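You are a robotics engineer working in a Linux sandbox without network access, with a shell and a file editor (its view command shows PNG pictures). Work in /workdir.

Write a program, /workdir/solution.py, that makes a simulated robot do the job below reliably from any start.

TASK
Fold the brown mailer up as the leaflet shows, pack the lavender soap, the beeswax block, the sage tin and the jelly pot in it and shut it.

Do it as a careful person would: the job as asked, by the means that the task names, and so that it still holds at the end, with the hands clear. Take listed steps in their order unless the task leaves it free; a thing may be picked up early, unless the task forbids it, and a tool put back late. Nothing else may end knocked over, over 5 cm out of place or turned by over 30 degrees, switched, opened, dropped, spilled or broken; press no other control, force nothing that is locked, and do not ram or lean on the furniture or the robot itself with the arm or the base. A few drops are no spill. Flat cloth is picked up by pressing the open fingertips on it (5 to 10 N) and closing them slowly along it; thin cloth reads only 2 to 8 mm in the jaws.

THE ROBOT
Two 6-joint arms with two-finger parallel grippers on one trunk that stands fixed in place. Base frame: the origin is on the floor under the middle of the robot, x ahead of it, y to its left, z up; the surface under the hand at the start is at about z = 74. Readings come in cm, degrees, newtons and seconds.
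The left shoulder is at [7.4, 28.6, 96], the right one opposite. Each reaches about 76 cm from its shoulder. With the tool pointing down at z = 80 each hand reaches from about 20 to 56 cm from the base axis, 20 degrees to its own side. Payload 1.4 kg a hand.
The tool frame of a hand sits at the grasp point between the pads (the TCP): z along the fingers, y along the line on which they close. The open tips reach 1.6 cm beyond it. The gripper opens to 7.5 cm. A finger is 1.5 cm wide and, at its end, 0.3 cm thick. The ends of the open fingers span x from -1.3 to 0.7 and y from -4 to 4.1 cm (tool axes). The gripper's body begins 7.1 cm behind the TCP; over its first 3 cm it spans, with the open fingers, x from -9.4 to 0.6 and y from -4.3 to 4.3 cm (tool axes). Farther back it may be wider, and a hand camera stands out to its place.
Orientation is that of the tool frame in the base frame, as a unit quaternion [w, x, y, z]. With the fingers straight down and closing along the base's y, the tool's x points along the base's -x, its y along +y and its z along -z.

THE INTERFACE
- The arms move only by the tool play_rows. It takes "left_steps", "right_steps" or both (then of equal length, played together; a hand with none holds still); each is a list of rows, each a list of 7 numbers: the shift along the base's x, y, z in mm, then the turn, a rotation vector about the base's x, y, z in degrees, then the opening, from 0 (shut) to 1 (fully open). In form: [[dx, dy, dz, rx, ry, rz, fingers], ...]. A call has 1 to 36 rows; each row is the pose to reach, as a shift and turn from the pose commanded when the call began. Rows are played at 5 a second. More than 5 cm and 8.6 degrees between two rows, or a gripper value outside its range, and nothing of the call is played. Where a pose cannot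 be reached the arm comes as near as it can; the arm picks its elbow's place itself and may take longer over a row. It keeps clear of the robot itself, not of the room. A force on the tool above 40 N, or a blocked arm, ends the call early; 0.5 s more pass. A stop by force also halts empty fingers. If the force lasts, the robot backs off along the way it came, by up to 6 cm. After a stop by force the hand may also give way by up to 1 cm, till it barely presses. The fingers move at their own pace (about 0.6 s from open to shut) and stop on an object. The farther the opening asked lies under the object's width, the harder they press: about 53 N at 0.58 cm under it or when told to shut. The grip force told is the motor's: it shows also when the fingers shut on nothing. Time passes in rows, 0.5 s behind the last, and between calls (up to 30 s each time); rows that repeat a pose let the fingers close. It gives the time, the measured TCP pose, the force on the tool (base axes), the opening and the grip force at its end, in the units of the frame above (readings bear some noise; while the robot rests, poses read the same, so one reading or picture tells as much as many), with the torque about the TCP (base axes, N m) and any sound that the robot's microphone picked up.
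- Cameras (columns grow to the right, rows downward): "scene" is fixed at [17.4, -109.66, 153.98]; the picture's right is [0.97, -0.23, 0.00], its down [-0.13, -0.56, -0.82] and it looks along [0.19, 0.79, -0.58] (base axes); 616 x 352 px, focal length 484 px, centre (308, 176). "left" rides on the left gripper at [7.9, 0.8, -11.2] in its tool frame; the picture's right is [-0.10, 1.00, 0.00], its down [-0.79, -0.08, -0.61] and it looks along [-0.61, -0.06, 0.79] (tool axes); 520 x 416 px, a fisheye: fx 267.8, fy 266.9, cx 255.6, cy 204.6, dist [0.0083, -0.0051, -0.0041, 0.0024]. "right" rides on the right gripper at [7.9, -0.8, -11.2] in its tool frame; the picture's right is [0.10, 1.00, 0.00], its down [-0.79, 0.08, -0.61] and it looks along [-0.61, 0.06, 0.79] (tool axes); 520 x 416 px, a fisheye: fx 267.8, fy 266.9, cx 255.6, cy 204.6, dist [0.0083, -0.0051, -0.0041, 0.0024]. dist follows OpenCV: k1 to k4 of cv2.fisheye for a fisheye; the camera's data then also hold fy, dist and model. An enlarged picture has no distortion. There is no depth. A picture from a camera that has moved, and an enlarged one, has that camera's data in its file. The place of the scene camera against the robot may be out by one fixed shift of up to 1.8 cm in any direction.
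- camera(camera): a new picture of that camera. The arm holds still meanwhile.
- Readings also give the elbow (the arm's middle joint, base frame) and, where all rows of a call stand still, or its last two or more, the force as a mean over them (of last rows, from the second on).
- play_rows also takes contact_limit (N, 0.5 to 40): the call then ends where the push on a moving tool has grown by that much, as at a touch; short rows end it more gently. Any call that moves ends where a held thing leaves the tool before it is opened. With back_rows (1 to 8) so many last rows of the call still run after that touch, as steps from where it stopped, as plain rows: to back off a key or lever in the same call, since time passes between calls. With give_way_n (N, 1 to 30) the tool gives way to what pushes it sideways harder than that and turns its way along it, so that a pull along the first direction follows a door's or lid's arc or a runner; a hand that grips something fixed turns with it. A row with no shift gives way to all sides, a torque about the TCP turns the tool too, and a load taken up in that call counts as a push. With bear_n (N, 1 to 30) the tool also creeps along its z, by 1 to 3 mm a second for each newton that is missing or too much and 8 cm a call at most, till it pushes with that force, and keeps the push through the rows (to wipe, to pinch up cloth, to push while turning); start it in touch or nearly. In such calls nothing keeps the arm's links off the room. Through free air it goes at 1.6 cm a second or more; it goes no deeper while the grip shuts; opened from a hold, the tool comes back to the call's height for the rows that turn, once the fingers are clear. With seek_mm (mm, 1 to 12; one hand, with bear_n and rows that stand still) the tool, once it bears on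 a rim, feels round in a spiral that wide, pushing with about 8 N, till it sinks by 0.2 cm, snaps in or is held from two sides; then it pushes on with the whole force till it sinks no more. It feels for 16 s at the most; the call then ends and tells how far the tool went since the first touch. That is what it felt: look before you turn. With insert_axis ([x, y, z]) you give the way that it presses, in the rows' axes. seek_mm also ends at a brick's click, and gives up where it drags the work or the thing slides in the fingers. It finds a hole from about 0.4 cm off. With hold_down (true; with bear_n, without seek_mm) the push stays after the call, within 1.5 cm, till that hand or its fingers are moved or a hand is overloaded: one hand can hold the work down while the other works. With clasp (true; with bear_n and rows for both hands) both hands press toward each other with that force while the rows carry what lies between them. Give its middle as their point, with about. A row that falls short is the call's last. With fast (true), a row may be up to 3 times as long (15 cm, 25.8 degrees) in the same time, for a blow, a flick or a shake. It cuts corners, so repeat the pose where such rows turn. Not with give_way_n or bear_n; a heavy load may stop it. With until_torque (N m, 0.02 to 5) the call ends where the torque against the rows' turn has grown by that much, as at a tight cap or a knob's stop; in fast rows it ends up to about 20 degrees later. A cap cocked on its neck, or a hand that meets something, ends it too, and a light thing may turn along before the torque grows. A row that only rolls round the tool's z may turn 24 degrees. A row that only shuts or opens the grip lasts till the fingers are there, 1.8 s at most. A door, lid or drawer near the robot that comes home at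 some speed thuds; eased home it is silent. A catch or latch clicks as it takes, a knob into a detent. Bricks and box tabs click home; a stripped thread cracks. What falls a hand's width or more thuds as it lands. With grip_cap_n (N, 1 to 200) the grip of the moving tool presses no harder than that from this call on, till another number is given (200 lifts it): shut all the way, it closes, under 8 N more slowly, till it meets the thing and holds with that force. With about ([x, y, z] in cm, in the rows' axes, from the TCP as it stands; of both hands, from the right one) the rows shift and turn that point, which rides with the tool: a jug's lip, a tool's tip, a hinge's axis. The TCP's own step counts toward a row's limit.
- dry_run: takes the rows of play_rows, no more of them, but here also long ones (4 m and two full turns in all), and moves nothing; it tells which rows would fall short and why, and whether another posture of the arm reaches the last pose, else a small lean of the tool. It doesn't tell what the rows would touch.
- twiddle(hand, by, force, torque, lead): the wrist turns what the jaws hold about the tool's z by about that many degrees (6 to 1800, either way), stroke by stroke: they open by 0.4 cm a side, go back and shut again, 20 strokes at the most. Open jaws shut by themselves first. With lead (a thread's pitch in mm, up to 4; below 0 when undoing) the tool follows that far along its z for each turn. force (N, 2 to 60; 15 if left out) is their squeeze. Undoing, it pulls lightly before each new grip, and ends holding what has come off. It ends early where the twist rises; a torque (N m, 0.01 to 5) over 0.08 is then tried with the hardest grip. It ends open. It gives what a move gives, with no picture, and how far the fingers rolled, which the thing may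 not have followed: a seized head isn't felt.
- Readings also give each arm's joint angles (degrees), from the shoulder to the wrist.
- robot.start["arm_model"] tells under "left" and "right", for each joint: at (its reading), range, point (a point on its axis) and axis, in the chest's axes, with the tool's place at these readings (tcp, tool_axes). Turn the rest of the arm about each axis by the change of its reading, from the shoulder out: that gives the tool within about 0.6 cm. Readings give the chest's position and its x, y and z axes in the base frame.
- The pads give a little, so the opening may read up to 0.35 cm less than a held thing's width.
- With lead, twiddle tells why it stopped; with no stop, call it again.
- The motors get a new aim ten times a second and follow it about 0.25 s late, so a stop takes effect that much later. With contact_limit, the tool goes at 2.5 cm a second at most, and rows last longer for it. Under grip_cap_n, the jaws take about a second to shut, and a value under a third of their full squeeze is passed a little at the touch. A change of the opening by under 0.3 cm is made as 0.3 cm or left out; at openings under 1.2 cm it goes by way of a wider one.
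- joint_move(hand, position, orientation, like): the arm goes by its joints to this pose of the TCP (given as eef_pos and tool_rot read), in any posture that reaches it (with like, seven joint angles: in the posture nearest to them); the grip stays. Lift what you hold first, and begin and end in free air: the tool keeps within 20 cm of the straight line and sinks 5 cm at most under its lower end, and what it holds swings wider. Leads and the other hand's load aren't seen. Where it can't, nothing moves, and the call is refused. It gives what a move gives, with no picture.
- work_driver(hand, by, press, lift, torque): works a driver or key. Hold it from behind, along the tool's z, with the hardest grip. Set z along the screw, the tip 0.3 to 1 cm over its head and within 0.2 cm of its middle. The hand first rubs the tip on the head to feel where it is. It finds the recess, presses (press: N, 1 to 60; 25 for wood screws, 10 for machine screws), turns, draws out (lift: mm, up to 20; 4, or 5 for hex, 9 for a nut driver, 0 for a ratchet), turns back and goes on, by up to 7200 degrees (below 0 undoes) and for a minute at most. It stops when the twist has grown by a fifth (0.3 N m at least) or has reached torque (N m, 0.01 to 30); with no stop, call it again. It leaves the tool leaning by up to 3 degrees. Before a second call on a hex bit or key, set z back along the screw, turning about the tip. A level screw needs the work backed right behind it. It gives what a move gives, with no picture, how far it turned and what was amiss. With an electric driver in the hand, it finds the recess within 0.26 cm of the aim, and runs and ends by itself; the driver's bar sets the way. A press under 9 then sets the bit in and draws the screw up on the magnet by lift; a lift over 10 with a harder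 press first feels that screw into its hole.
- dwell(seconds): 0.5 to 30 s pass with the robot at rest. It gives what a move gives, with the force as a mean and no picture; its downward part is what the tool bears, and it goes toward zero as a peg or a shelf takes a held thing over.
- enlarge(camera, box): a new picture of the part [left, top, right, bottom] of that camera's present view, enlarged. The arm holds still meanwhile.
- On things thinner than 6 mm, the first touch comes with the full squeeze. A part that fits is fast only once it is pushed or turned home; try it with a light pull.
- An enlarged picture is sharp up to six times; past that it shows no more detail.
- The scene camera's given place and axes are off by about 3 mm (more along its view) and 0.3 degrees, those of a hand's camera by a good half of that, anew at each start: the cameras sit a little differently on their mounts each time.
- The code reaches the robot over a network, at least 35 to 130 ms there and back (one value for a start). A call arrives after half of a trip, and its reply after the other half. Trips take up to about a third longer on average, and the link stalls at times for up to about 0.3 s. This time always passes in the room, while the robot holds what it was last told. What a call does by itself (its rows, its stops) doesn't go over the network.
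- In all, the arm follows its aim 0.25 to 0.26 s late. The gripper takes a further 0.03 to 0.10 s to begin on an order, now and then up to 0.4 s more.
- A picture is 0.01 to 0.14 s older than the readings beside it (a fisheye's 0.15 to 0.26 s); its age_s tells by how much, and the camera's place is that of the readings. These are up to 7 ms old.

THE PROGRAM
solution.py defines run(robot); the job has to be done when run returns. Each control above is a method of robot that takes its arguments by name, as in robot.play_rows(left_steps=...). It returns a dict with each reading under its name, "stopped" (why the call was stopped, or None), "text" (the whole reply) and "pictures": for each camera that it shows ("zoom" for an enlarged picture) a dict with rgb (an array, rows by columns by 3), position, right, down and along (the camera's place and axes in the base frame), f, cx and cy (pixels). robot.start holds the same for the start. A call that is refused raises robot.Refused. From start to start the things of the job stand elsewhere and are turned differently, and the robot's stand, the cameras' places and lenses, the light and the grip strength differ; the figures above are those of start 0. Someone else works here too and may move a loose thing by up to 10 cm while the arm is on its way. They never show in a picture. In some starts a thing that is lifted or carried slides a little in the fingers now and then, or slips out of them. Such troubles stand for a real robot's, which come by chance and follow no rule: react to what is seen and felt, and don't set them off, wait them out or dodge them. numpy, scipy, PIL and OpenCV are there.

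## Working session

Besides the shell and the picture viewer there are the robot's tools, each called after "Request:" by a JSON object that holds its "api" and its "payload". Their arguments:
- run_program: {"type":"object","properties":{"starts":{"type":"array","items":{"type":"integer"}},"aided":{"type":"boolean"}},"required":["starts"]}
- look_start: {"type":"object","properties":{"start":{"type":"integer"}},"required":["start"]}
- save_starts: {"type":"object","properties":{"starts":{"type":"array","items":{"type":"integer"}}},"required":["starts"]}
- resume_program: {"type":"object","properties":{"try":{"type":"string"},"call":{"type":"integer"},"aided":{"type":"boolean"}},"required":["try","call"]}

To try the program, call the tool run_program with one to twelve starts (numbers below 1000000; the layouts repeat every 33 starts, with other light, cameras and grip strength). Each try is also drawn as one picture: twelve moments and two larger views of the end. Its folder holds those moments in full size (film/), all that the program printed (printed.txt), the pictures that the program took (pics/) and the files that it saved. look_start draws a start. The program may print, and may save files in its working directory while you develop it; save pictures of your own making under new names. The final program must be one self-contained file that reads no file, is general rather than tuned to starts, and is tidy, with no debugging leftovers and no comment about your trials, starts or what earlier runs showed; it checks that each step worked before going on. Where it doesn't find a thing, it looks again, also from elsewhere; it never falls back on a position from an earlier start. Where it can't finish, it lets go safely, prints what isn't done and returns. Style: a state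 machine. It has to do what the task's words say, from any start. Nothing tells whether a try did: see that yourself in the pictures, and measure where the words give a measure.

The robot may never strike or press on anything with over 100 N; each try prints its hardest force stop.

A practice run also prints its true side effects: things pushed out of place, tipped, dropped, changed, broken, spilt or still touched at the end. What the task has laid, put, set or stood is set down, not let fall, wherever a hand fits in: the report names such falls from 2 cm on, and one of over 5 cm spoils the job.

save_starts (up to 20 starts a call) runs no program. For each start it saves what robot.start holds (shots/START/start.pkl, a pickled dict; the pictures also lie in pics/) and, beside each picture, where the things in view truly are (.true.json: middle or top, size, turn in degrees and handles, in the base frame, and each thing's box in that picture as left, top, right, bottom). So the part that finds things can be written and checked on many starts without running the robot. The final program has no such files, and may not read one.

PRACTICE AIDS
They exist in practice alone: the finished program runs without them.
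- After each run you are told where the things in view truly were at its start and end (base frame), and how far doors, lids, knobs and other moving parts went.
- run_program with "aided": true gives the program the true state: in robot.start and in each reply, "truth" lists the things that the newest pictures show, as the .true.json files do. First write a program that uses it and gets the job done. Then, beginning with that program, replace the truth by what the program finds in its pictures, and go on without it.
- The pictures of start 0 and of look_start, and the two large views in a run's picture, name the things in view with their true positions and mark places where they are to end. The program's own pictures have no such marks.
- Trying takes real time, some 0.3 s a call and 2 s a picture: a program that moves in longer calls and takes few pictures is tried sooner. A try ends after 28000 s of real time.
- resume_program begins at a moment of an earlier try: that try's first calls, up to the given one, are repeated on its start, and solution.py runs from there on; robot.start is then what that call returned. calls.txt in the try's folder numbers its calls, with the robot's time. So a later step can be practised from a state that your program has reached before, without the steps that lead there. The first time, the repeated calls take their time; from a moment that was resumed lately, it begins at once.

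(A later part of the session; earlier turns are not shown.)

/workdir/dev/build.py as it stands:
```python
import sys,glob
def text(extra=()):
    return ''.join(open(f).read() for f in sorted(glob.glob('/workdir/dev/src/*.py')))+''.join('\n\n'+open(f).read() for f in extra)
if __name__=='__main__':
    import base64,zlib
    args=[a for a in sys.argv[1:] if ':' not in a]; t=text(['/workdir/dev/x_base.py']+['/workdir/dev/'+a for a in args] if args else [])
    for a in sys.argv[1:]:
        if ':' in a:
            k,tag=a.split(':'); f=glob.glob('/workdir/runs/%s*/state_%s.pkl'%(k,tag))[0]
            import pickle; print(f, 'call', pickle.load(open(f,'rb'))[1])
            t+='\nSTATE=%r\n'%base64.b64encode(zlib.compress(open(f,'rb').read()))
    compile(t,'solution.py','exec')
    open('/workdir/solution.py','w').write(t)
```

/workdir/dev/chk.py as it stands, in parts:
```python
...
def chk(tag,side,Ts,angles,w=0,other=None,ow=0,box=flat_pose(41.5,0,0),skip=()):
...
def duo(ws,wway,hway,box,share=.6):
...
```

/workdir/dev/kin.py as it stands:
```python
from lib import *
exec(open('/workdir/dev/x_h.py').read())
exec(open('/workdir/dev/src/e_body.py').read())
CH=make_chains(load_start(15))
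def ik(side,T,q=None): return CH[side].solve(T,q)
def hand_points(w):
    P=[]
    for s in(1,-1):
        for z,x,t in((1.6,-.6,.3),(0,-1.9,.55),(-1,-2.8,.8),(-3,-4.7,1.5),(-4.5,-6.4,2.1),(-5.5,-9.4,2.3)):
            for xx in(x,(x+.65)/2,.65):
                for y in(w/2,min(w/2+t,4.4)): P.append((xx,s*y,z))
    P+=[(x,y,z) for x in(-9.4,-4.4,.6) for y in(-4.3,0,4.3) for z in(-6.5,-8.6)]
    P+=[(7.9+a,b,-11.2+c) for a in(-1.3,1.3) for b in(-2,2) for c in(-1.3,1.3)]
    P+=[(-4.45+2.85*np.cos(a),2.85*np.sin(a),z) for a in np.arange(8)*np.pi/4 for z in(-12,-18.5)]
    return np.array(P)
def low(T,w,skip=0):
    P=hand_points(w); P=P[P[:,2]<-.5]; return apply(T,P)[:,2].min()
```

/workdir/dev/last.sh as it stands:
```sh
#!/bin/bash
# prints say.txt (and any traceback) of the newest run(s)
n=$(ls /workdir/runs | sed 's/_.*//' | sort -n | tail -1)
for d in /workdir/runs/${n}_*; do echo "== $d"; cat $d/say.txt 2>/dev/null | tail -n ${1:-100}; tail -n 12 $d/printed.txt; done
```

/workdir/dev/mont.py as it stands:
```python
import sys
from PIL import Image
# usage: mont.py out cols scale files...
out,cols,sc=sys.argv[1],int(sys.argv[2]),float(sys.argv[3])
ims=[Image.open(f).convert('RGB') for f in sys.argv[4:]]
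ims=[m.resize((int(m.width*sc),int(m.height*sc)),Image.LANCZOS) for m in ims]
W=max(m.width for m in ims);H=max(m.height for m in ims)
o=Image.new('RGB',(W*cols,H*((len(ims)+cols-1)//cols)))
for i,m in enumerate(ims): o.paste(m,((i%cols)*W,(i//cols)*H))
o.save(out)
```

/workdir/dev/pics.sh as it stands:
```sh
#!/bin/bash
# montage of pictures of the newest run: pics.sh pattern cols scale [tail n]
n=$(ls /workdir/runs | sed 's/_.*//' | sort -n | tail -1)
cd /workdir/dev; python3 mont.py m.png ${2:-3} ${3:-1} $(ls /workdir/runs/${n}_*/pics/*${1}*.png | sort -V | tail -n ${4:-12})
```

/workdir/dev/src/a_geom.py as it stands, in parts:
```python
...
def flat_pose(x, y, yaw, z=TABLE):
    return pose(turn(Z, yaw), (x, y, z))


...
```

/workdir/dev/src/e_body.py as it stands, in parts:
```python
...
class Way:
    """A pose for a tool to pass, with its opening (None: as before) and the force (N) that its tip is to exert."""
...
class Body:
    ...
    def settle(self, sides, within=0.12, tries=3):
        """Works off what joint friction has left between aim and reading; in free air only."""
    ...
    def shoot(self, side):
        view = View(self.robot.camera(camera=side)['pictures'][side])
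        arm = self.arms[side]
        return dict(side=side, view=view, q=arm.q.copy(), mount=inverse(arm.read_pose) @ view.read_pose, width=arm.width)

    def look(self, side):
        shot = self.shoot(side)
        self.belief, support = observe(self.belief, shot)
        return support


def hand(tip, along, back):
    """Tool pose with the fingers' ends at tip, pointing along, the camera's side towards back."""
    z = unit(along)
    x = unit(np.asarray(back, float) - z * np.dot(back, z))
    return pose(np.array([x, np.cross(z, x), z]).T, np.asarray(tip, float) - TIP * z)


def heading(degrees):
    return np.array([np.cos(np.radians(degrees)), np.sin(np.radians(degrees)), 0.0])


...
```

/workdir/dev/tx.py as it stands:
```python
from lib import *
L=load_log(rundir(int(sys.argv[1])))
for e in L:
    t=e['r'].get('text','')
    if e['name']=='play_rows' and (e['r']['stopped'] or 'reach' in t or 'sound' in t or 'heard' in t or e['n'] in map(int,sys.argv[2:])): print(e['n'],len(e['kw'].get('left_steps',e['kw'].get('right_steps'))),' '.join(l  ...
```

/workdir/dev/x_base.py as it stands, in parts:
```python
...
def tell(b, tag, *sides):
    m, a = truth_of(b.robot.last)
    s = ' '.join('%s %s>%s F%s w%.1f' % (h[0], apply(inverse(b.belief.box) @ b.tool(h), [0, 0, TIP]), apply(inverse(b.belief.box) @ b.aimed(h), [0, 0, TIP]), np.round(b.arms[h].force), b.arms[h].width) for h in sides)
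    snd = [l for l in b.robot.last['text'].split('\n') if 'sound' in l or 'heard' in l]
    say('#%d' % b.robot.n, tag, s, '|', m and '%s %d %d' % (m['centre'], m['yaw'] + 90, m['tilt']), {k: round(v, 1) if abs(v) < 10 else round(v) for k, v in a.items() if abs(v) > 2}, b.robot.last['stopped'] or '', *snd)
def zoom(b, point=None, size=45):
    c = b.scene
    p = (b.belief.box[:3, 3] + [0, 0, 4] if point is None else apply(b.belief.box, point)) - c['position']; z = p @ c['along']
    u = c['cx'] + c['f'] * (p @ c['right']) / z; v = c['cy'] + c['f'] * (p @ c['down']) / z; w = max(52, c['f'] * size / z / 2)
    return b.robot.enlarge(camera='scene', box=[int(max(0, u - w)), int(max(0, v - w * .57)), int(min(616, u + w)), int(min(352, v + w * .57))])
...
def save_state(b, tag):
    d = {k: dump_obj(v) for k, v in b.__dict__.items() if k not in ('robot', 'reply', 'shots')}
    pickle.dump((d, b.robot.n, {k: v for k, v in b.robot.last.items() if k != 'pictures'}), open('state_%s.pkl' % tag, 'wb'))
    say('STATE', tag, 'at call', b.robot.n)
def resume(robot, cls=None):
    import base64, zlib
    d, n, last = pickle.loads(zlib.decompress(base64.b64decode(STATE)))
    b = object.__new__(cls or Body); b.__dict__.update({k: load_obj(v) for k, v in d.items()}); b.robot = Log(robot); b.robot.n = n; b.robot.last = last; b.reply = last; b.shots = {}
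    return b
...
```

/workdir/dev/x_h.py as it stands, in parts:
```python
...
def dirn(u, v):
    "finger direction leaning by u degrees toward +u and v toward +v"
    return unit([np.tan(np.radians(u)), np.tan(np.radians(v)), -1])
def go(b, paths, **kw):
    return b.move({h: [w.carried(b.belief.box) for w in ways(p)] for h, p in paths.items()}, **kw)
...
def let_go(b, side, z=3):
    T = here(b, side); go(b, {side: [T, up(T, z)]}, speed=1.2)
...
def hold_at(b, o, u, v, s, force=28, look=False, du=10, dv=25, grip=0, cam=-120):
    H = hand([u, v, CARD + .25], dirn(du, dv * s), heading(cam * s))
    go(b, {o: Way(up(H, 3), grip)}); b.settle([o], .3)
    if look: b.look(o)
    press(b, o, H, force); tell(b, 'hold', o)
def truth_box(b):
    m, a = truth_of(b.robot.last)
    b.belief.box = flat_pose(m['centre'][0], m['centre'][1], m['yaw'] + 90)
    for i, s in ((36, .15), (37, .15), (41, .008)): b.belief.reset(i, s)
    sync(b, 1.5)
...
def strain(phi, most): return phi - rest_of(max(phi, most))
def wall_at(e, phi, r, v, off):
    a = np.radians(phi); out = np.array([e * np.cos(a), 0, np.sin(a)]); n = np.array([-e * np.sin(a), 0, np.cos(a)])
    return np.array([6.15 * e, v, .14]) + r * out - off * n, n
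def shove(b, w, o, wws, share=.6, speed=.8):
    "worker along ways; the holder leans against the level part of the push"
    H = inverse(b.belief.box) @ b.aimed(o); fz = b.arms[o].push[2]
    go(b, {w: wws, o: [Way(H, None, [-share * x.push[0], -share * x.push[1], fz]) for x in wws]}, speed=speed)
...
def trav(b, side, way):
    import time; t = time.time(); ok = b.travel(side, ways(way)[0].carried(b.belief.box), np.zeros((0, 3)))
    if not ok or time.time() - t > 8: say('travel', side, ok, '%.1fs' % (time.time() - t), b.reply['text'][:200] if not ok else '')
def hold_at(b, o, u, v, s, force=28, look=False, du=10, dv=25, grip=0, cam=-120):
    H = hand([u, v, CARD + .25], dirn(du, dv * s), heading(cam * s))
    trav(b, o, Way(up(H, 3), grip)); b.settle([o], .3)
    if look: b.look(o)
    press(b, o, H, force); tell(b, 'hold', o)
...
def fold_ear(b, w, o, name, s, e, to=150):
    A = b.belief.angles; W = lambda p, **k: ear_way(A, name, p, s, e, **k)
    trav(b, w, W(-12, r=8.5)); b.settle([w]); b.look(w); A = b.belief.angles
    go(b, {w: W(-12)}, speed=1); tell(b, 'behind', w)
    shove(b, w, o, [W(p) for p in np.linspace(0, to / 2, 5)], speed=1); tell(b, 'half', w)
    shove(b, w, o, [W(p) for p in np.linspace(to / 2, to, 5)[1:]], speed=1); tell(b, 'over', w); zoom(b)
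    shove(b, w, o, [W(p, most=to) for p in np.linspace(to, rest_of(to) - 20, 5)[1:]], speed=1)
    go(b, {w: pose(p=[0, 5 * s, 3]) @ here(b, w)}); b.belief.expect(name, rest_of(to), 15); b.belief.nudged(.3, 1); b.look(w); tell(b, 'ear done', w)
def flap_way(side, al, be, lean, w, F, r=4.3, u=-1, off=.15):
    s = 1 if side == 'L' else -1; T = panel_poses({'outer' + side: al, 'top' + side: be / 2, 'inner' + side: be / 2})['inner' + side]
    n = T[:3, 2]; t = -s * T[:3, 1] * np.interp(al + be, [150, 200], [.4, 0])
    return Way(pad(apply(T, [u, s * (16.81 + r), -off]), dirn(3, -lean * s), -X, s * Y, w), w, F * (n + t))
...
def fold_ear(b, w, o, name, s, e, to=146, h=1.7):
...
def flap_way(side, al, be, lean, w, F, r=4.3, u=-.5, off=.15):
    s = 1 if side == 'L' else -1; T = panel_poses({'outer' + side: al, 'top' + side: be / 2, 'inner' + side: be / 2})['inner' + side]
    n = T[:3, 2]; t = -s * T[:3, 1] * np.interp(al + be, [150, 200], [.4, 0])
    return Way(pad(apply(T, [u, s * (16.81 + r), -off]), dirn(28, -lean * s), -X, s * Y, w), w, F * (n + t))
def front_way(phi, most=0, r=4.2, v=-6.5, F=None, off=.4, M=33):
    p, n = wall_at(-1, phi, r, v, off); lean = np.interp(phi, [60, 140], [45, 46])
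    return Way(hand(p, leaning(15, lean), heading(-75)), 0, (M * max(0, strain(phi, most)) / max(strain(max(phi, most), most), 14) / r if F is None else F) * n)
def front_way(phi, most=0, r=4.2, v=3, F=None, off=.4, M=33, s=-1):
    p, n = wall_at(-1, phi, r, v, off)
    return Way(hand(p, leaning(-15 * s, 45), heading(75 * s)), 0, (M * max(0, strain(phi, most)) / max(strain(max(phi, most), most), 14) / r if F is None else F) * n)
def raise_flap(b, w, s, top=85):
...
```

```bash
cd /workdir/dev; ./last.sh; ./pics.sh zoom 3 0.7 3
```

```text
== /workdir/runs/053_start15
#295 over l [-4.9  5.3  1.9]>[-4.4  5.5  2.2] F[1. 0. 0.] w0.0 | [44.0, -0.3, 74.1] 4 0 {'frontearL': 159, 'front': 78, 'back': 70, 'backearL': 92, 'frontearR': -13} 
#297 ear l [-2.1 16.6  5.9]>[-2.9 16.7  5.9] F[ 0. -1. -2.] w0.0 | [44.0, -0.3, 74.1] 4 0 {'front': 78, 'back': 70, 'frontearL': 95, 'frontearR': -13} 
travel left True 10.6s 
#302 front l [-5.9  5.5  4. ]>[-6.   5.5  4.4] F[-5.  0.  1.] w0.0 | [44.3, -0.4, 74.1] 2 0 {'frontearL': 95, 'front': 92, 'back': 70, 'frontearR': -13, 'backearL': 92} 
#303 front off l [-8.7  5.3  3.5]>[-9.2  5.5  3.3] F[-1.  0.  1.] w0.0 | [44.3, -0.4, 74.1] 2 0 {'front': 89, 'frontearL': 95, 'back': 70, 'frontearR': -13, 'backearL': 92} 
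press miss 0.05
#310 hold r [-2.  -6.1  0.1]>[-1.5 -5.8  0.6] F[ 1.  3. 18.] w0.0 | [44.3, -0.4, 74.1] 3 0 {'front': 89, 'frontearL': 95, 'frontearR': -13, 'back': 70, 'backearL': 92} 
travel left True 10.6s 
#316 back l [ 4.2 10.7  9.9]>[ 4.1 10.5 11. ] F[ 3.  1. -1.] w0.0 | [44.3, -0.4, 74.1] 3 0 {'wingL': 54, 'front': 89, 'frontearR': -13, 'backearL': 92, 'back': 86, 'frontearL': 95} 
#317 back off l [10.2 17.9 10.6]>[ 9.6 18.  10.6] F[-4. -1.  1.] w0.0 | [44.3, -0.4, 74.1] 3 0 {'front': 89, 'frontearR': -13, 'wingL': 46, 'back': 83, 'backearL': 92} 
STATE a at call 318
   #323 look l 0.64 [44.2 -0.7] 2.6 
#326 slide 4.0 d=0.37 l [-0.5 21.1  0.3]>[-0.5 21.4  0.3] F[-3.  3.  2.] w3.0 | [44.3, -0.4, 74.1] 3 0 {'front': 89, 'frontearR': -13, 'back': 83, 'frontearL': 95} 
#327 lifted l [-0.4 19.   6.7]>[-0.5 19.3  7.2] F[ 0.  3. -0.] w3.0 | [44.3, -0.5, 74.1] 3 0 {'innerL': 13, 'topL': 14, 'front': 89, 'frontearR': -13, 'outerL': 17, 'back': 83, 'frontearL': 95} 
#328 up l [ 0.1  7.2 12.6]>[-0.5  7.8 11.9] F[-4.  4.  1.] w3.0 | [44.3, -0.5, 74.1] 2 0 {'innerL': 7.0, 'front': 89, 'topL': 7.9, 'wingL': 91, 'frontearR': -13, 'back': 73, 'outerL': 87} 
#330 off l [-0.1 18.9  9.9]>[-0.5 19.5 10.2] F[ 0. -1. -1.] w3.0 | [44.3, -0.5, 74.1] 2 0 {'front': 89, 'frontearR': -13, 'back': 73, 'outerL': 40, 'wingL': 36} 
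STATE b at call 331
```

View /workdir/dev/m.png

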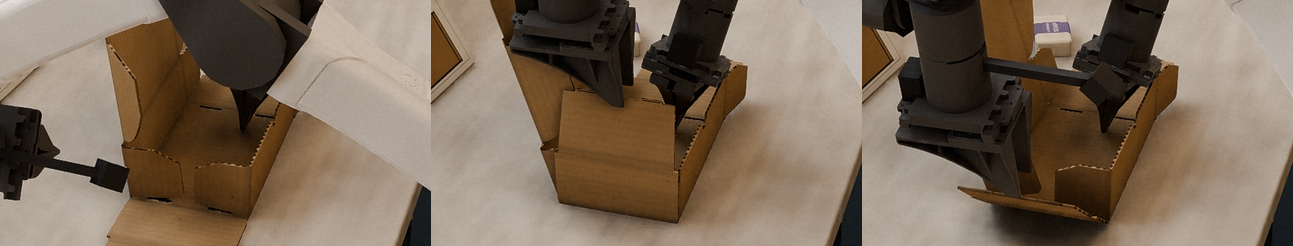

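```bash
cd /workdir/dev; cat >> x_h.py <<'EOF'
def lid_way(s, phi, most, r=10, v=8, off=.7, M=35):
    p, n = wall_at(1, phi, r, v * s, off); return Way(hand(p, dirn(np.interp(phi, [60, 100], [10, 0]), -58 * s), -X), 0, M * max(0, strain(phi, most)) / strain(max(phi, most), most) / r * n)
EOF
cat > x_e28.py <<'EOF'
def run(robot):
    b = resume(robot); truth_box(b); w, o, s, S = 'left', 'right', 1, 'L'
    trav(b, w, lid_way(s, 62, 150, v=17)); b.settle([w]); go(b, {w: lid_way(s, 62, 150)})
    go(b, {w: [lid_way(s, p, 150) for p in (75, 90, 100)]}, speed=1); tell(b, 'back', w)
    go(b, {w: [lid_way(s, p, 150) for p in (90, 75)] + [lid_way(s, 75, 150, v=18)]}); tell(b, 'back off', w); truth_box(b)
    W = lambda *a, **k: flap_way(S, *a, **k)
    trav(b, w, W(25, 4, 35, 0, 0, r=8)); b.settle([w], .3); b.look(w)
    save_state(b, 'a')
    for row in (((30, 4, 35, 0, 0), (60, 8, 32, 0, 1.5), (88, 18, 28, 0, 3)), ((90, 35, 22, 0, 4), (90, 55, 15, 0, 4.5)), ((90, 72, 8, 3, 5), (90, 88, 0, 6.8, 5)), ((90, 105, 0, 6.2, 5), (90, 120, 0, 5, 5)), ((90, 135, 0, 4.1, 5), (90, 150, 0, 3.1, 4)), ((90, 165, 0, 2.1, 2), (90, 180, 0, .9, 0))):
        shove(b, w, o, [W(*a) for a in row]); tell(b, 'roll %d' % row[-1][1], w); zoom(b)
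    go(b, {w: W(90, 180, 0, .3, 0)}, hold=3); tell(b, 'squeezed', w)
    go(b, {w: Way(W(90, 180, 0, .9, 0).T, 3)}, hold=2); let_go(b, w, 8); tell(b, 'open', w); zoom(b); b.shoot(w)
    save_state(b, 'b')
EOF
cat > k6.py <<'EOF'
from chk import *
box=flat_pose(44.3,-.5,2)
A={'back':83,'front':89,'wingL':36,'frontearL':92,'backearL':92,'outerL':40}
Hh=hand([-1.5,-5.5,.5],dirn(14,22),heading(-95))
W=[lid_way(1,p,150) for p in (62,75,90,100)]
chk('lid','left',[w.T for w in W],[{**A,'back':max(p,73)} for p in (62,75,90,100)],box=box); print(duo('left',W,Way(Hh,0,-24*Z),box))
for row in (((30, 4, 35, 0, 0), (60, 8, 32, 0, 1.5), (88, 18, 28, 0, 3)), ((90, 35, 22, 0, 4), (90, 55, 15, 0, 4.5)), ((90, 72, 8, 3, 5), (90, 88, 0, 6.8, 5)), ((90, 105, 0, 6.2, 5), (90, 120, 0, 5, 5)), ((90, 135, 0, 4.1, 5), (90, 150, 0, 3.1, 4)), ((90, 165, 0, 2.1, 2), (90, 180, 0, .9, 0))):
    W=[flap_way('L',*a) for a in row]
    chk(str(row[-1][1]),'left',[w.T for w in W],[{**A,'outerL':a[0],'topL':a[1]/2,'innerL':a[1]/2} for a in row],w=[a[3] for a in row],box=box,skip=('innerL',)); print(duo('left',W,Way(Hh,0,-24*Z),box))
EOF
python3 k6.py; python3 build.py x_h.py x_e28.py 053:b
```

```text
lid            ik [32 32 31 31] j5 plate 17.4 table 9.4 hands [] {'lid': -0.2, 'wingL': -0.1}
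[ 9.6  15.25  9.4  17.41 31.41]
18             ik [47 51 57] j3 plate 13.4 table 6.8 hands [] {}
[ 8.3  12.55  7.5  13.22 47.87]
55             ik [61 65] j3 plate 13.5 table 10.7 hands [] {}
[ 5.27  9.28  5.77 12.3  61.09]
88             ik [67 65] j4 plate 13.3 table 8.3 hands [] {}
[ 3.65  9.1   4.68 12.07 63.69]
120            ik [67 69] j4 plate 13.3 table 5.8 hands [] {'outerL': 0.3, 'topL': 0.4, 'frontearL': 0.8}
[ 3.03  9.45  3.43 11.99 63.69]
150            ik [68 67] j3 plate 13.3 table 4.0 hands [] {'outerL': -0.1, 'topL': -0.1, 'frontearL': 0.4, 'wingL': 0.9, 'backearL': 0.8}
[ 3.07  9.7   3.55 12.03 63.69]
180            ik [66 65] j3 plate 13.3 table 3.1 hands [] {'outerL': -0.2, 'topL': -0.2, 'frontearL': 0.2, 'backearL': 0.7, 'wingL': 0.9}
[ 3.7   9.49  4.   12.93 63.69]
/workdir/runs/053_start15/state_b.pkl call 331
```

Request:
{"api": "resume_program", "payload": {"try": "053_start15", "call": 331, "aided": true}}

```text
start 15: the program ran to its end; ended at 692 s after 29 calls; force stops 0; side effects: gift box is still touched; gift box left inner is still touched; picture: runs/054_start15/film.png
truly, at the start (base frame, cm): brown mailer middle [34.4, 0.3, 74.1], turned -90.0 degrees; lavender soap middle [55.4, -23.8, 75.2], turned -66.0 degrees; brown mailer inside top [34.8, 0.3, 74.3], turned -90.0 degrees; beeswax block middle [42.8, 37.0, 75.0], turned -31.0 degrees; sage tin middle [64.9, 20.8, 75.2], turned 13.0 degrees; jelly pot middle [63.5, -21.9, 75.9], turned -15.0 degrees; brown mailer left outer wall middle [34.3, 13.3, 74.1], turned to 0.0 degrees (shut 90.0, open 0.0); brown mailer right outer wall middle [34.5, -12.7, 74.1], turned to 0.0 degrees (shut 90.0, open 0.0); brown mailer left wall top middle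 [34.3, 16.8, 74.1], turned to 0.0 degrees (shut 90.0, open 0.0); brown mailer left front ear middle [25.2, 12.5, 74.1], turned to -0.0 degrees (shut 90.0, open 0.0); brown mailer right wall top middle [34.5, -16.1, 74.1], turned to 0.0 degrees (shut 90.0, open 0.0); brown mailer right front ear middle [25.3, -12.0, 74.1], turned to -0.0 degrees (shut 90.0, open 0.0); brown mailer left inner wall middle [34.3, 20.3, 74.1], turned to 0.0 degrees (shut 90.0, open 0.0); brown mailer right inner wall middle [34.6, -19.6, 74.1], turned to 0.0 degrees (shut 90.0, open 0.0); brown mailer right back ear middle [43.7, -11.8, 74.1], turned to 0.0 degrees (shut 90.0, open 0.0); brown mailer front wall middle [25.1, 0.3, 74.1], turned to 0.0 degrees (shut 90.0, open 0.0)
truly, at the end (base frame, cm): brown mailer middle [44.4, -1.1, 74.1], turned -87.0 degrees; brown mailer inside top [44.8, -1.1, 74.3], turned -87.0 degrees; beeswax block middle [42.8, 37.0, 75.0], turned -31.0 degrees; sage tin middle [64.9, 20.8, 75.2], turned 13.0 degrees; brown mailer left inner wall middle [43.9, 9.4, 84.1], turned to 2.7 degrees (shut 90.0, open 0.0); brown mailer left wall top middle [43.9, 9.8, 80.7], turned to 16.5 degrees (shut 90.0, open 0.0); brown mailer front wall middle [38.1, -1.4, 77.3], turned to 88.3 degrees (shut 90.0, open 0.0); brown mailer right outer wall middle [45.0, -14.1, 74.2], turned to 0.1 degrees (shut 90.0, open 0.0); brown mailer right front ear middle [38.1, -13.6, 77.2], turned to -13.3 degrees (shut 90.0, open 0.0); brown mailer left outer wall middle [43.9, 9.3, 77.3], turned to 78.9 degrees (shut 90.0, open 0.0); brown mailer left lid wing middle [52.3, 8.9, 86.5], turned to 65.0 degrees (shut 90.0, open 0.0); brown mailer left back ear middle [48.5, 8.4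, 77.9], turned to 92.0 degrees (shut 90.0, open 0.0); brown mailer left front ear middle [40.5, 7.9, 77.2], turned to 94.9 degrees (shut 90.0, open 0.0); brown mailer back wall middle [51.6, -0.8, 77.1], turned to 70.0 degrees (shut 90.0, open 0.0); brown mailer right wall top middle [45.1, -17.6, 74.2], turned to 0.8 degrees (shut 90.0, open 0.0); brown mailer right back ear middle [52.2, -13.0, 77.0], turned to -1.3 degrees (shut 90.0, open 0.0)
truly, parts that move: brown mailer left outer wall turns from 90 (shut) to 0 (open) degrees: 0 at the start, 0 to 91.2 on the way, 78.9 at the end; brown mailer right outer wall turns from 90 (shut) to 0 (open) degrees: 0 at the start, 0 to 0.1 on the way, 0.1 at the end; brown mailer left wall top turns from 90 (shut) to 0 (open) degrees: 0 at the start, 0 to 31.5 on the way, 16.5 at the end; brown mailer left front ear turns from 90 (shut) to 0 (open) degrees: -0 at the start, -0 to 159.1 on the way, 94.9 at the end; brown mailer right wall top turns from 90 (shut) to 0 (open) degrees: 0 at the start, 0 to 0.8 on the way, 0.8 at the end; brown mailer right front ear turns from 90 (shut) to 0 (open) degrees: -0 at the start, -13.4 to -0 on the way, -13.3 at the end; brown mailer left inner wall turns from 90 (shut) to 0 (open) degrees: 0 at the start, 0 to 12.9 on the way, 2.7 at the end; brown mailer right inner wall turns from 90 (shut) to 0 (open) degrees: 0 at the start, 0 to 0.1 on the way, 0.1 at the end
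```

```bash
cd /workdir/dev; ./last.sh; ./pics.sh zoom 4 0.7 7
```

```text
== /workdir/runs/054_start15
#337 back l [6.2 8.2 9.6]>[ 5.1  8.  10.1] F[ 5.  0. -1.] w0.0 | [44.3, -0.5, 74.1] 3 0 {'wingL': 36, 'front': 89, 'backearL': 92, 'frontearR': -13, 'back': 92, 'lid': 3.9, 'outerL': 40} 
#338 back off l [10.3 17.9  9.7]>[ 9.4 18.   9.6] F[-2. -1.  0.] w0.0 | [44.3, -0.5, 74.1] 3 0 {'front': 89, 'frontearR': -13, 'wingL': 36, 'back': 84, 'backearL': 92} 
   #343 look l 0.78 [44.3 -0.7] 3.0 
STATE a at call 343
#344 roll 18 l [-0.4  9.3 10.6]>[-0.5  9.  11.3] F[-1.  4.  1.] w0.0 | [44.3, -0.5, 74.1] 3 0 {'topL': 3.1, 'front': 89, 'frontearR': -13, 'wingL': 88, 'outerL': 90, 'frontearL': 95, 'backearL': 92, 'back': 73} 
#346 roll 55 l [-0.3  8.7  8.8]>[-0.5  6.1  9.8] F[-2.  7.  4.] w0.0 | [44.3, -0.5, 74.1] 3 0 {'innerL': 7.0, 'topL': 12, 'outerL': 91, 'front': 89, 'frontearL': 99, 'frontearR': -13, 'backearL': 92, 'wingL': 108, 'back': 73} 
#348 roll 88 l [-0.5 11.8  7.9]>[-0.5  8.5  7.4] F[-3.  6. 12.] w6.8 | [44.3, -1.0, 74.1] 3 0 {'topL': 19, 'innerL': 7.9, 'outerL': 91, 'front': 88, 'frontearR': -13, 'frontearL': 113, 'backearL': 94, 'back': 72, 'wingL': 119} 
#350 roll 120 l [-0.4 11.   7.2]>[-0.5  7.9  4.9] F[-6.  5. 24.] w4.9 | [44.3, -1.0, 74.1] 3 0 {'topL': 21, 'innerL': 7.8, 'outerL': 91, 'front': 88, 'frontearL': 107, 'backearL': 93, 'frontearR': -13, 'wingL': 119, 'back': 71} 
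#352 roll 150 l [-0.5 12.1  3.7]>[-0.5  8.3  3. ] F[-2.  4.  9.] w3.1 | [44.3, -1.0, 74.1] 3 0 {'topL': 27, 'outerL': 91, 'frontearL': 108, 'backearL': 95, 'innerL': 8.9, 'front': 88, 'frontearR': -13, 'back': 70} 
#354 roll 180 l [-0.1 11.2  2.7]>[-0.5  9.3  2.1] F[-2.  4. 11.] w0.8 | [44.3, -1.0, 74.1] 3 0 {'outerL': 91, 'topL': 26, 'frontearL': 109, 'backearL': 94, 'innerL': 5.8, 'front': 88, 'frontearR': -13, 'back': 70} 
#356 squeezed l [-0.1 10.8  2.5]>[-0.5  9.   2.1] F[-1.  5.  6.] w0.2 | [44.3, -1.0, 74.1] 3 0 {'outerL': 91, 'topL': 26, 'frontearL': 110, 'backearL': 95, 'innerL': 8.9, 'front': 88, 'frontearR': -13, 'back': 70} 
#358 open l [ 0.7 12.5 10.4]>[-0.1 12.2 10.8] F[ 1.  0. -1.] w3.0 | [44.4, -1.1, 74.1] 3 0 {'innerL': 2.7, 'topL': 16, 'front': 88, 'frontearR': -13, 'outerL': 79, 'wingL': 65, 'backearL': 92, 'frontearL': 95, 'back': 70} 
STATE b at call 360
```

View /workdir/dev/m.png

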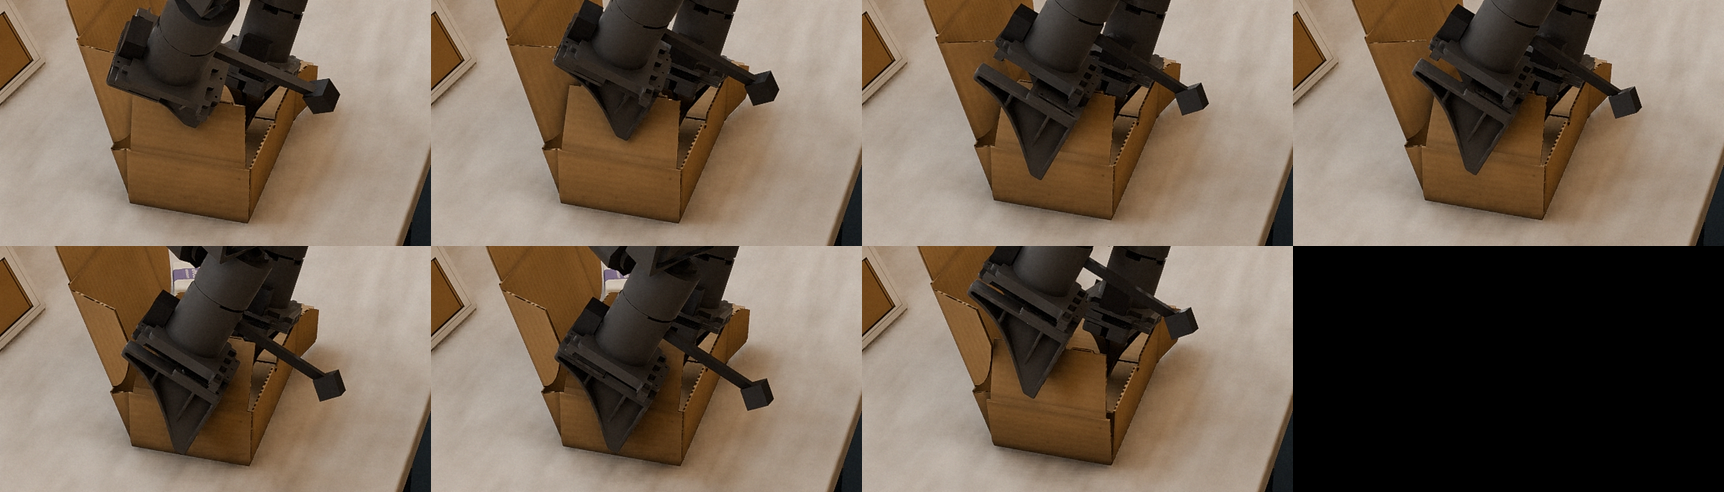

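```bash
cd /workdir/dev
cat >> x_h.py <<'EOF'
def nudge_walls(b, w, o, s):
    N = lambda p, **k: front_way(p, 150, v=5.5 * s, s=s, **k)
    trav(b, w, N(62, off=1.2)); b.settle([w]); go(b, {w: [N(75), N(90), N(96, F=2.5)]}, speed=.8); tell(b, 'front', w)
    go(b, {w: [N(80), N(62, off=1.2)]}); truth_box(b)
    trav(b, w, lid_way(s, 62, 150, v=17)); b.settle([w]); go(b, {w: lid_way(s, 62, 150)})
    go(b, {w: [lid_way(s, p, 150) for p in (75, 90, 100)]}, speed=1); tell(b, 'back', w)
    go(b, {w: [lid_way(s, p, 150) for p in (90, 75)] + [lid_way(s, 75, 150, v=18)]}); tell(b, 'back off', w); truth_box(b)
EOF
cat > x_e29.py <<'EOF'
def run(robot):
    b = resume(robot); truth_box(b); w, o, s, S = 'right', 'left', -1, 'R'
    let_go(b, w, 3); trav(b, w, hand([-4, -22, 14], dirn(0, 30), -Y))
    hold_at(b, o, -1.5, -4, s, 24, du=14, dv=20, cam=-95, look=True); truth_box(b)
    fold_ear(b, w, o, 'frontearR', s, -1, to=152); truth_box(b); fold_ear(b, w, o, 'backearR', s, 1, to=140); truth_box(b)
    raise_flap(b, w, s, 80); truth_box(b)
    nudge_walls(b, w, o, s)
    W = lambda *a, **k: flap_way(S, *a, **k)
    trav(b, w, W(25, 4, 35, 0, 0, r=8)); b.settle([w], .3); b.look(w)
    save_state(b, 'a')
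    for row in (((30, 4, 35, 0, 0), (60, 8, 32, 0, 1.5), (88, 18, 28, 0, 3)), ((90, 35, 22, 0, 4), (90, 55, 15, 0, 4.5)), ((90, 72, 8, 3, 5), (90, 88, 0, 6.8, 5)), ((90, 105, 0, 6.2, 5), (90, 120, 0, 5, 5)), ((90, 135, 0, 4.1, 5), (90, 150, 0, 3.1, 4)), ((90, 165, 0, 2.1, 2), (90, 180, 0, .9, 0))):
        shove(b, w, o, [W(*a) for a in row]); tell(b, 'roll %d' % row[-1][1], w); zoom(b)
    go(b, {w: W(90, 180, 0, .3, 0)}, hold=3); tell(b, 'squeezed', w)
    go(b, {w: Way(W(90, 180, 0, .9, 0).T, 3)}, hold=2); let_go(b, w, 8); tell(b, 'open', w); zoom(b); b.shoot(w)
    save_state(b, 'b')
EOF
python3 build.py x_h.py x_e29.py 054:a
```

```text
/workdir/runs/054_start15/state_a.pkl call 343
```

Request:
{"api": "resume_program", "payload": {"try": "054_start15", "call": 343, "aided": true}}

```text
start 15: the program crashed; ended at 726 s after 22 calls; force stops 0; side effects: gift box is still touched; picture: runs/055_start15/film.png
truly, at the start (base frame, cm): brown mailer middle [34.4, 0.3, 74.1], turned -90.0 degrees; lavender soap middle [55.4, -23.8, 75.2], turned -66.0 degrees; brown mailer inside top [34.8, 0.3, 74.3], turned -90.0 degrees; beeswax block middle [42.8, 37.0, 75.0], turned -31.0 degrees; sage tin middle [64.9, 20.8, 75.2], turned 13.0 degrees; jelly pot middle [63.5, -21.9, 75.9], turned -15.0 degrees; brown mailer left outer wall middle [34.3, 13.3, 74.1], turned to 0.0 degrees (shut 90.0, open 0.0); brown mailer right outer wall middle [34.5, -12.7, 74.1], turned to 0.0 degrees (shut 90.0, open 0.0); brown mailer left wall top middle [34.3, 16.8, 74.1], turned to 0.0 degrees (shut 90.0, open 0.0); brown mailer left front ear middle [25.2, 12.5, 74.1], turned to -0.0 degrees (shut 90.0, open 0.0); brown mailer right wall top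 middle [34.5, -16.1, 74.1], turned to 0.0 degrees (shut 90.0, open 0.0); brown mailer right front ear middle [25.3, -12.0, 74.1], turned to -0.0 degrees (shut 90.0, open 0.0); brown mailer left inner wall middle [34.3, 20.3, 74.1], turned to 0.0 degrees (shut 90.0, open 0.0); brown mailer right inner wall middle [34.6, -19.6, 74.1], turned to 0.0 degrees (shut 90.0, open 0.0); brown mailer right back ear middle [43.7, -11.8, 74.1], turned to 0.0 degrees (shut 90.0, open 0.0); brown mailer front wall middle [25.1, 0.3, 74.1], turned to 0.0 degrees (shut 90.0, open 0.0)
truly, at the end (base frame, cm): brown mailer middle [44.3, -0.5, 74.1], turned -87.0 degrees; lavender soap middle [55.4, -23.8, 75.2], turned -66.0 degrees; brown mailer inside top [44.7, -0.4, 74.3], turned -87.0 degrees; beeswax block middle [42.8, 37.0, 75.0], turned -31.0 degrees; sage tin middle [64.9, 20.8, 75.2], turned 13.0 degrees; jelly pot middle [63.5, -21.9, 75.9], turned -15.0 degrees; brown mailer front wall middle [37.9, -0.8, 77.3], turned to 85.2 degrees (shut 90.0, open 0.0); brown mailer right front ear middle [40.5, -11.9, 77.3], turned to 49.8 degrees (shut 90.0, open 0.0); brown mailer right wall top middle [45.1, -16.9, 74.2], turned to 0.8 degrees (shut 90.0, open 0.0); brown mailer right outer wall middle [44.9, -13.5, 74.2], turned to 0.0 degrees (shut 90.0, open 0.0); brown mailer right inner wall middle [45.2, -20.4, 74.2], turned to 0.1 degrees (shut 90.0, open 0.0); brown mailer back wall middle [50.8, -0.2, 77.3], turned to 83.5 degrees (shut 90.0, open 0.0); brown mailer right back ear middle [51.4, -12.4, 77.1], turned to -1.3 degrees (shut 90.0, open 0.0); brown mailer right lid wing middle [52.2, -11.2, 86.5], turned to 1.1 degrees (shut 90.0, open 0.0); brown mailer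 left front ear middle [40.3, 8.6, 77.4], turned to 94.8 degrees (shut 90.0, open 0.0); brown mailer left back ear middle [47.7, 9.1, 77.5], turned to 91.9 degrees (shut 90.0, open 0.0)
truly, parts that move: brown mailer left outer wall turns from 90 (shut) to 0 (open) degrees: 0 at the start, 0 to 40.2 on the way, 40 at the end; brown mailer right outer wall turns from 90 (shut) to 0 (open) degrees: 0 at the start, 0 to 0 on the way, 0 at the end; brown mailer left wall top turns from 90 (shut) to 0 (open) degrees: 0 at the start, 0 to 1.4 on the way, 1.3 at the end; brown mailer left front ear turns from 90 (shut) to 0 (open) degrees: -0 at the start, -0 to 94.8 on the way, 94.8 at the end; brown mailer right wall top turns from 90 (shut) to 0 (open) degrees: 0 at the start, 0 to 0.8 on the way, 0.8 at the end; brown mailer right front ear turns from 90 (shut) to 0 (open) degrees: -0 at the start, -13.3 to 85.8 on the way, 49.8 at the end; brown mailer left inner wall turns from 90 (shut) to 0 (open) degrees: 0 at the start, 0 to 1.4 on the way, 1.4 at the end; brown mailer right inner wall turns from 90 (shut) to 0 (open) degrees: 0 at the start, 0 to 0.1 on the way, 0.1 at the end
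Traceback (most recent call last):
  File "solution.py", line 1177, in run
    fold_ear(b, w, o, 'frontearR', s, -1, to=152); truth_box(b); fold_ear(b, w, o, 'backearR', s, 1, to=140); truth_box(b)
                                                                 ~~~~~~~~^^^^^^^^^^^^^^^^^^^^^^^^^^^^^^^^^^^
  File "solution.py", line 1120, in fold_ear
    trav(b, w, W(-12, r=8.5, h=2.5)); b.settle([w]); b.look(w); A = b.belief.angles
    ~~~~^^^^^^^^^^^^^^^^^^^^^^^^^^^^
  File "solution.py", line 1061, in trav
    import time; t = time.time(); ok = b.travel(side, ways(way)[0].carried(b.belief.box), np.zeros((0, 3)))
                                       ~~~~~~~~^^^^^^^^^^^^^^^^^^^^^^^^^^^^^^^^^^^^^^^^^^^^^^^^^^^^^^^^^^^^
  File "solution.py", line 729, in travel
    path = route.find(arm.aim, self.posture(side, way.T))
                               ~~~~~~~~~~~~^^^^^^^^^^^^^
  File "solution.py", line 720, in posture
    raise Trouble(f'the {side} hand cannot reach {np.round(T[:3, 3], 1)}')
<run_path>.Trouble: the right hand cannot reach [ 54.4 -18.9  77.3]
```

```bash
cd /workdir/dev; ./last.sh; ./pics.sh zoom 4 0.7 7
```

```text
== /workdir/runs/055_start15
   #350 look l 0.79 [44.2 -0.4] 2.8 
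press miss 0.45
#352 hold l [-2.3 -3.5 -0.3]>[-1.7 -3.8  0.5] F[ 1. -2. 22.] w0.0 | [44.3, -0.5, 74.1] 3 0 {'front': 89, 'back': 84, 'frontearR': -13, 'frontearL': 95, 'backearL': 92, 'outerL': 40} 
   #357 look r 0.78 [44.3 -0.5] 2.6 
#358 behind r [ -7.1 -13.6   1.9]>[ -7.8 -13.8   1.8] F[-2. -2.  2.] w0.0 | [44.3, -0.5, 74.1] 3 0 {'frontearR': -6.3, 'front': 89, 'back': 84, 'frontearL': 95, 'backearL': 92} 
#359 third r [ -2.2 -13.2   2.8]>[ -4.1 -13.5   1.9] F[-3. -1.  1.] w0.0 | [44.3, -0.5, 74.1] 3 0 {'frontearR': 53, 'front': 92, 'back': 84, 'frontearL': 95, 'backearL': 92} 
#360 half r [  0.1 -10.4   3.2]>[ -1.9 -11.1   1.9] F[-2. -1.  1.] w0.0 | [44.3, -0.5, 74.1] 3 0 {'frontearR': 85, 'front': 90, 'back': 84, 'frontearL': 95, 'backearL': 92} 
#362 over r [  0.1 -10.3   3.2]>[  0.1 -10.3   3.2] F[-1. -3.  3.] w0.0 | [44.3, -0.5, 74.1] 3 0 {'frontearR': 86, 'front': 90, 'back': 84, 'frontearL': 95, 'backearL': 92} 
   #365 look r 0.75 [44.1 -0.7] 2.5 frontearR 85~8(50)
#365 ear done r [  0.1 -14.6   6.7]>[  0.3 -15.2   7.2] F[ 0.  2. -1.] w0.0 | [44.3, -0.5, 74.1] 3 0 {'front': 85, 'frontearR': 50, 'back': 84, 'frontearL': 95, 'backearL': 92} 
  File "solution.py", line 1120, in fold_ear
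    trav(b, w, W(-12, r=8.5, h=2.5)); b.settle([w]); b.look(w); A = b.belief.angles
    ~~~~^^^^^^^^^^^^^^^^^^^^^^^^^^^^
  File "solution.py", line 1061, in trav
    import time; t = time.time(); ok = b.travel(side, ways(way)[0].carried(b.belief.box), np.zeros((0, 3)))
                                       ~~~~~~~~^^^^^^^^^^^^^^^^^^^^^^^^^^^^^^^^^^^^^^^^^^^^^^^^^^^^^^^^^^^^
  File "solution.py", line 729, in travel
    path = route.find(arm.aim, self.posture(side, way.T))
                               ~~~~~~~~~~~~^^^^^^^^^^^^^
  File "solution.py", line 720, in posture
    raise Trouble(f'the {side} hand cannot reach {np.round(T[:3, 3], 1)}')
<run_path>.Trouble: the right hand cannot reach [ 54.4 -18.9  77.3]ls: cannot access '/workdir/runs/055_*/pics/*zoom*.png': No such file or directory
Traceback (most recent call last):
  File "/workdir/dev/mont.py", line 7, in <module>
    W=max(m.width for m in ims);H=max(m.height for m in ims)
ValueError: max() iterable argument is empty
```

```bash
cd /workdir/dev; python3 tx.py 055 | cut -c1-400; python3 - <<'EOF'
from kin import *
for s in('left','right'): print(s,CH[s].range.T, CH[s].points, CH[s].axes, CH[s].at)
EOF
```

```text
361 13 right hand out of reach, approached as far as the arm can: row 2 (row 2: the arm would meet the other arm; short by 0.7 cm and 6.0 degrees)
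363 23 right hand out of reach, approached as far as the arm can: row 1 (row 1: the arm would meet the other arm; short by 0.7 cm and 5.0 degrees)
left [[-148.  -88.    2.  -88.    2. -118.]
 [ 173.  118.  175.   88.  178.  118.]] [[  6.01  30.    91.92]
 [  7.72  28.96  96.01]
 [ 13.83  25.25 121.42]
 [ 35.3   12.22 119.11]
 [ 38.69  10.16 111.72]
 [ 35.31  12.18 108.18]] [[ 0.    0.   -1.  ]
 [ 0.52  0.85  0.  ]
 [ 0.52  0.85  0.  ]
 [ 0.52  0.85  0.  ]
 [ 0.85 -0.52  0.  ]
 [ 0.    0.01  1.  ]] [31.24 15.71 93.32 70.81 89.48 30.46]
right [[-148.  -88.    2.  -88.    2. -118.]
 [ 173.  118.  175.   88.  178.  118.]] [[  5.99 -30.    91.92]
 [  7.63 -28.86  96.01]
 [ 15.56 -23.4  120.6 ]
 [ 36.28  -9.1  119.07]
 [ 39.53  -6.86 111.67]
 [ 36.29  -9.1  108.14]] [[ 0.    0.    1.  ]
 [-0.57  0.82  0.  ]
 [-0.57  0.82  0.  ]
 [-0.57  0.82  0.  ]
 [-0.82 -0.57 -0.  ]
 [ 0.   -0.   -1.  ]] [34.62 21.36 85.87 72.71 90.07 33.7 ]
```

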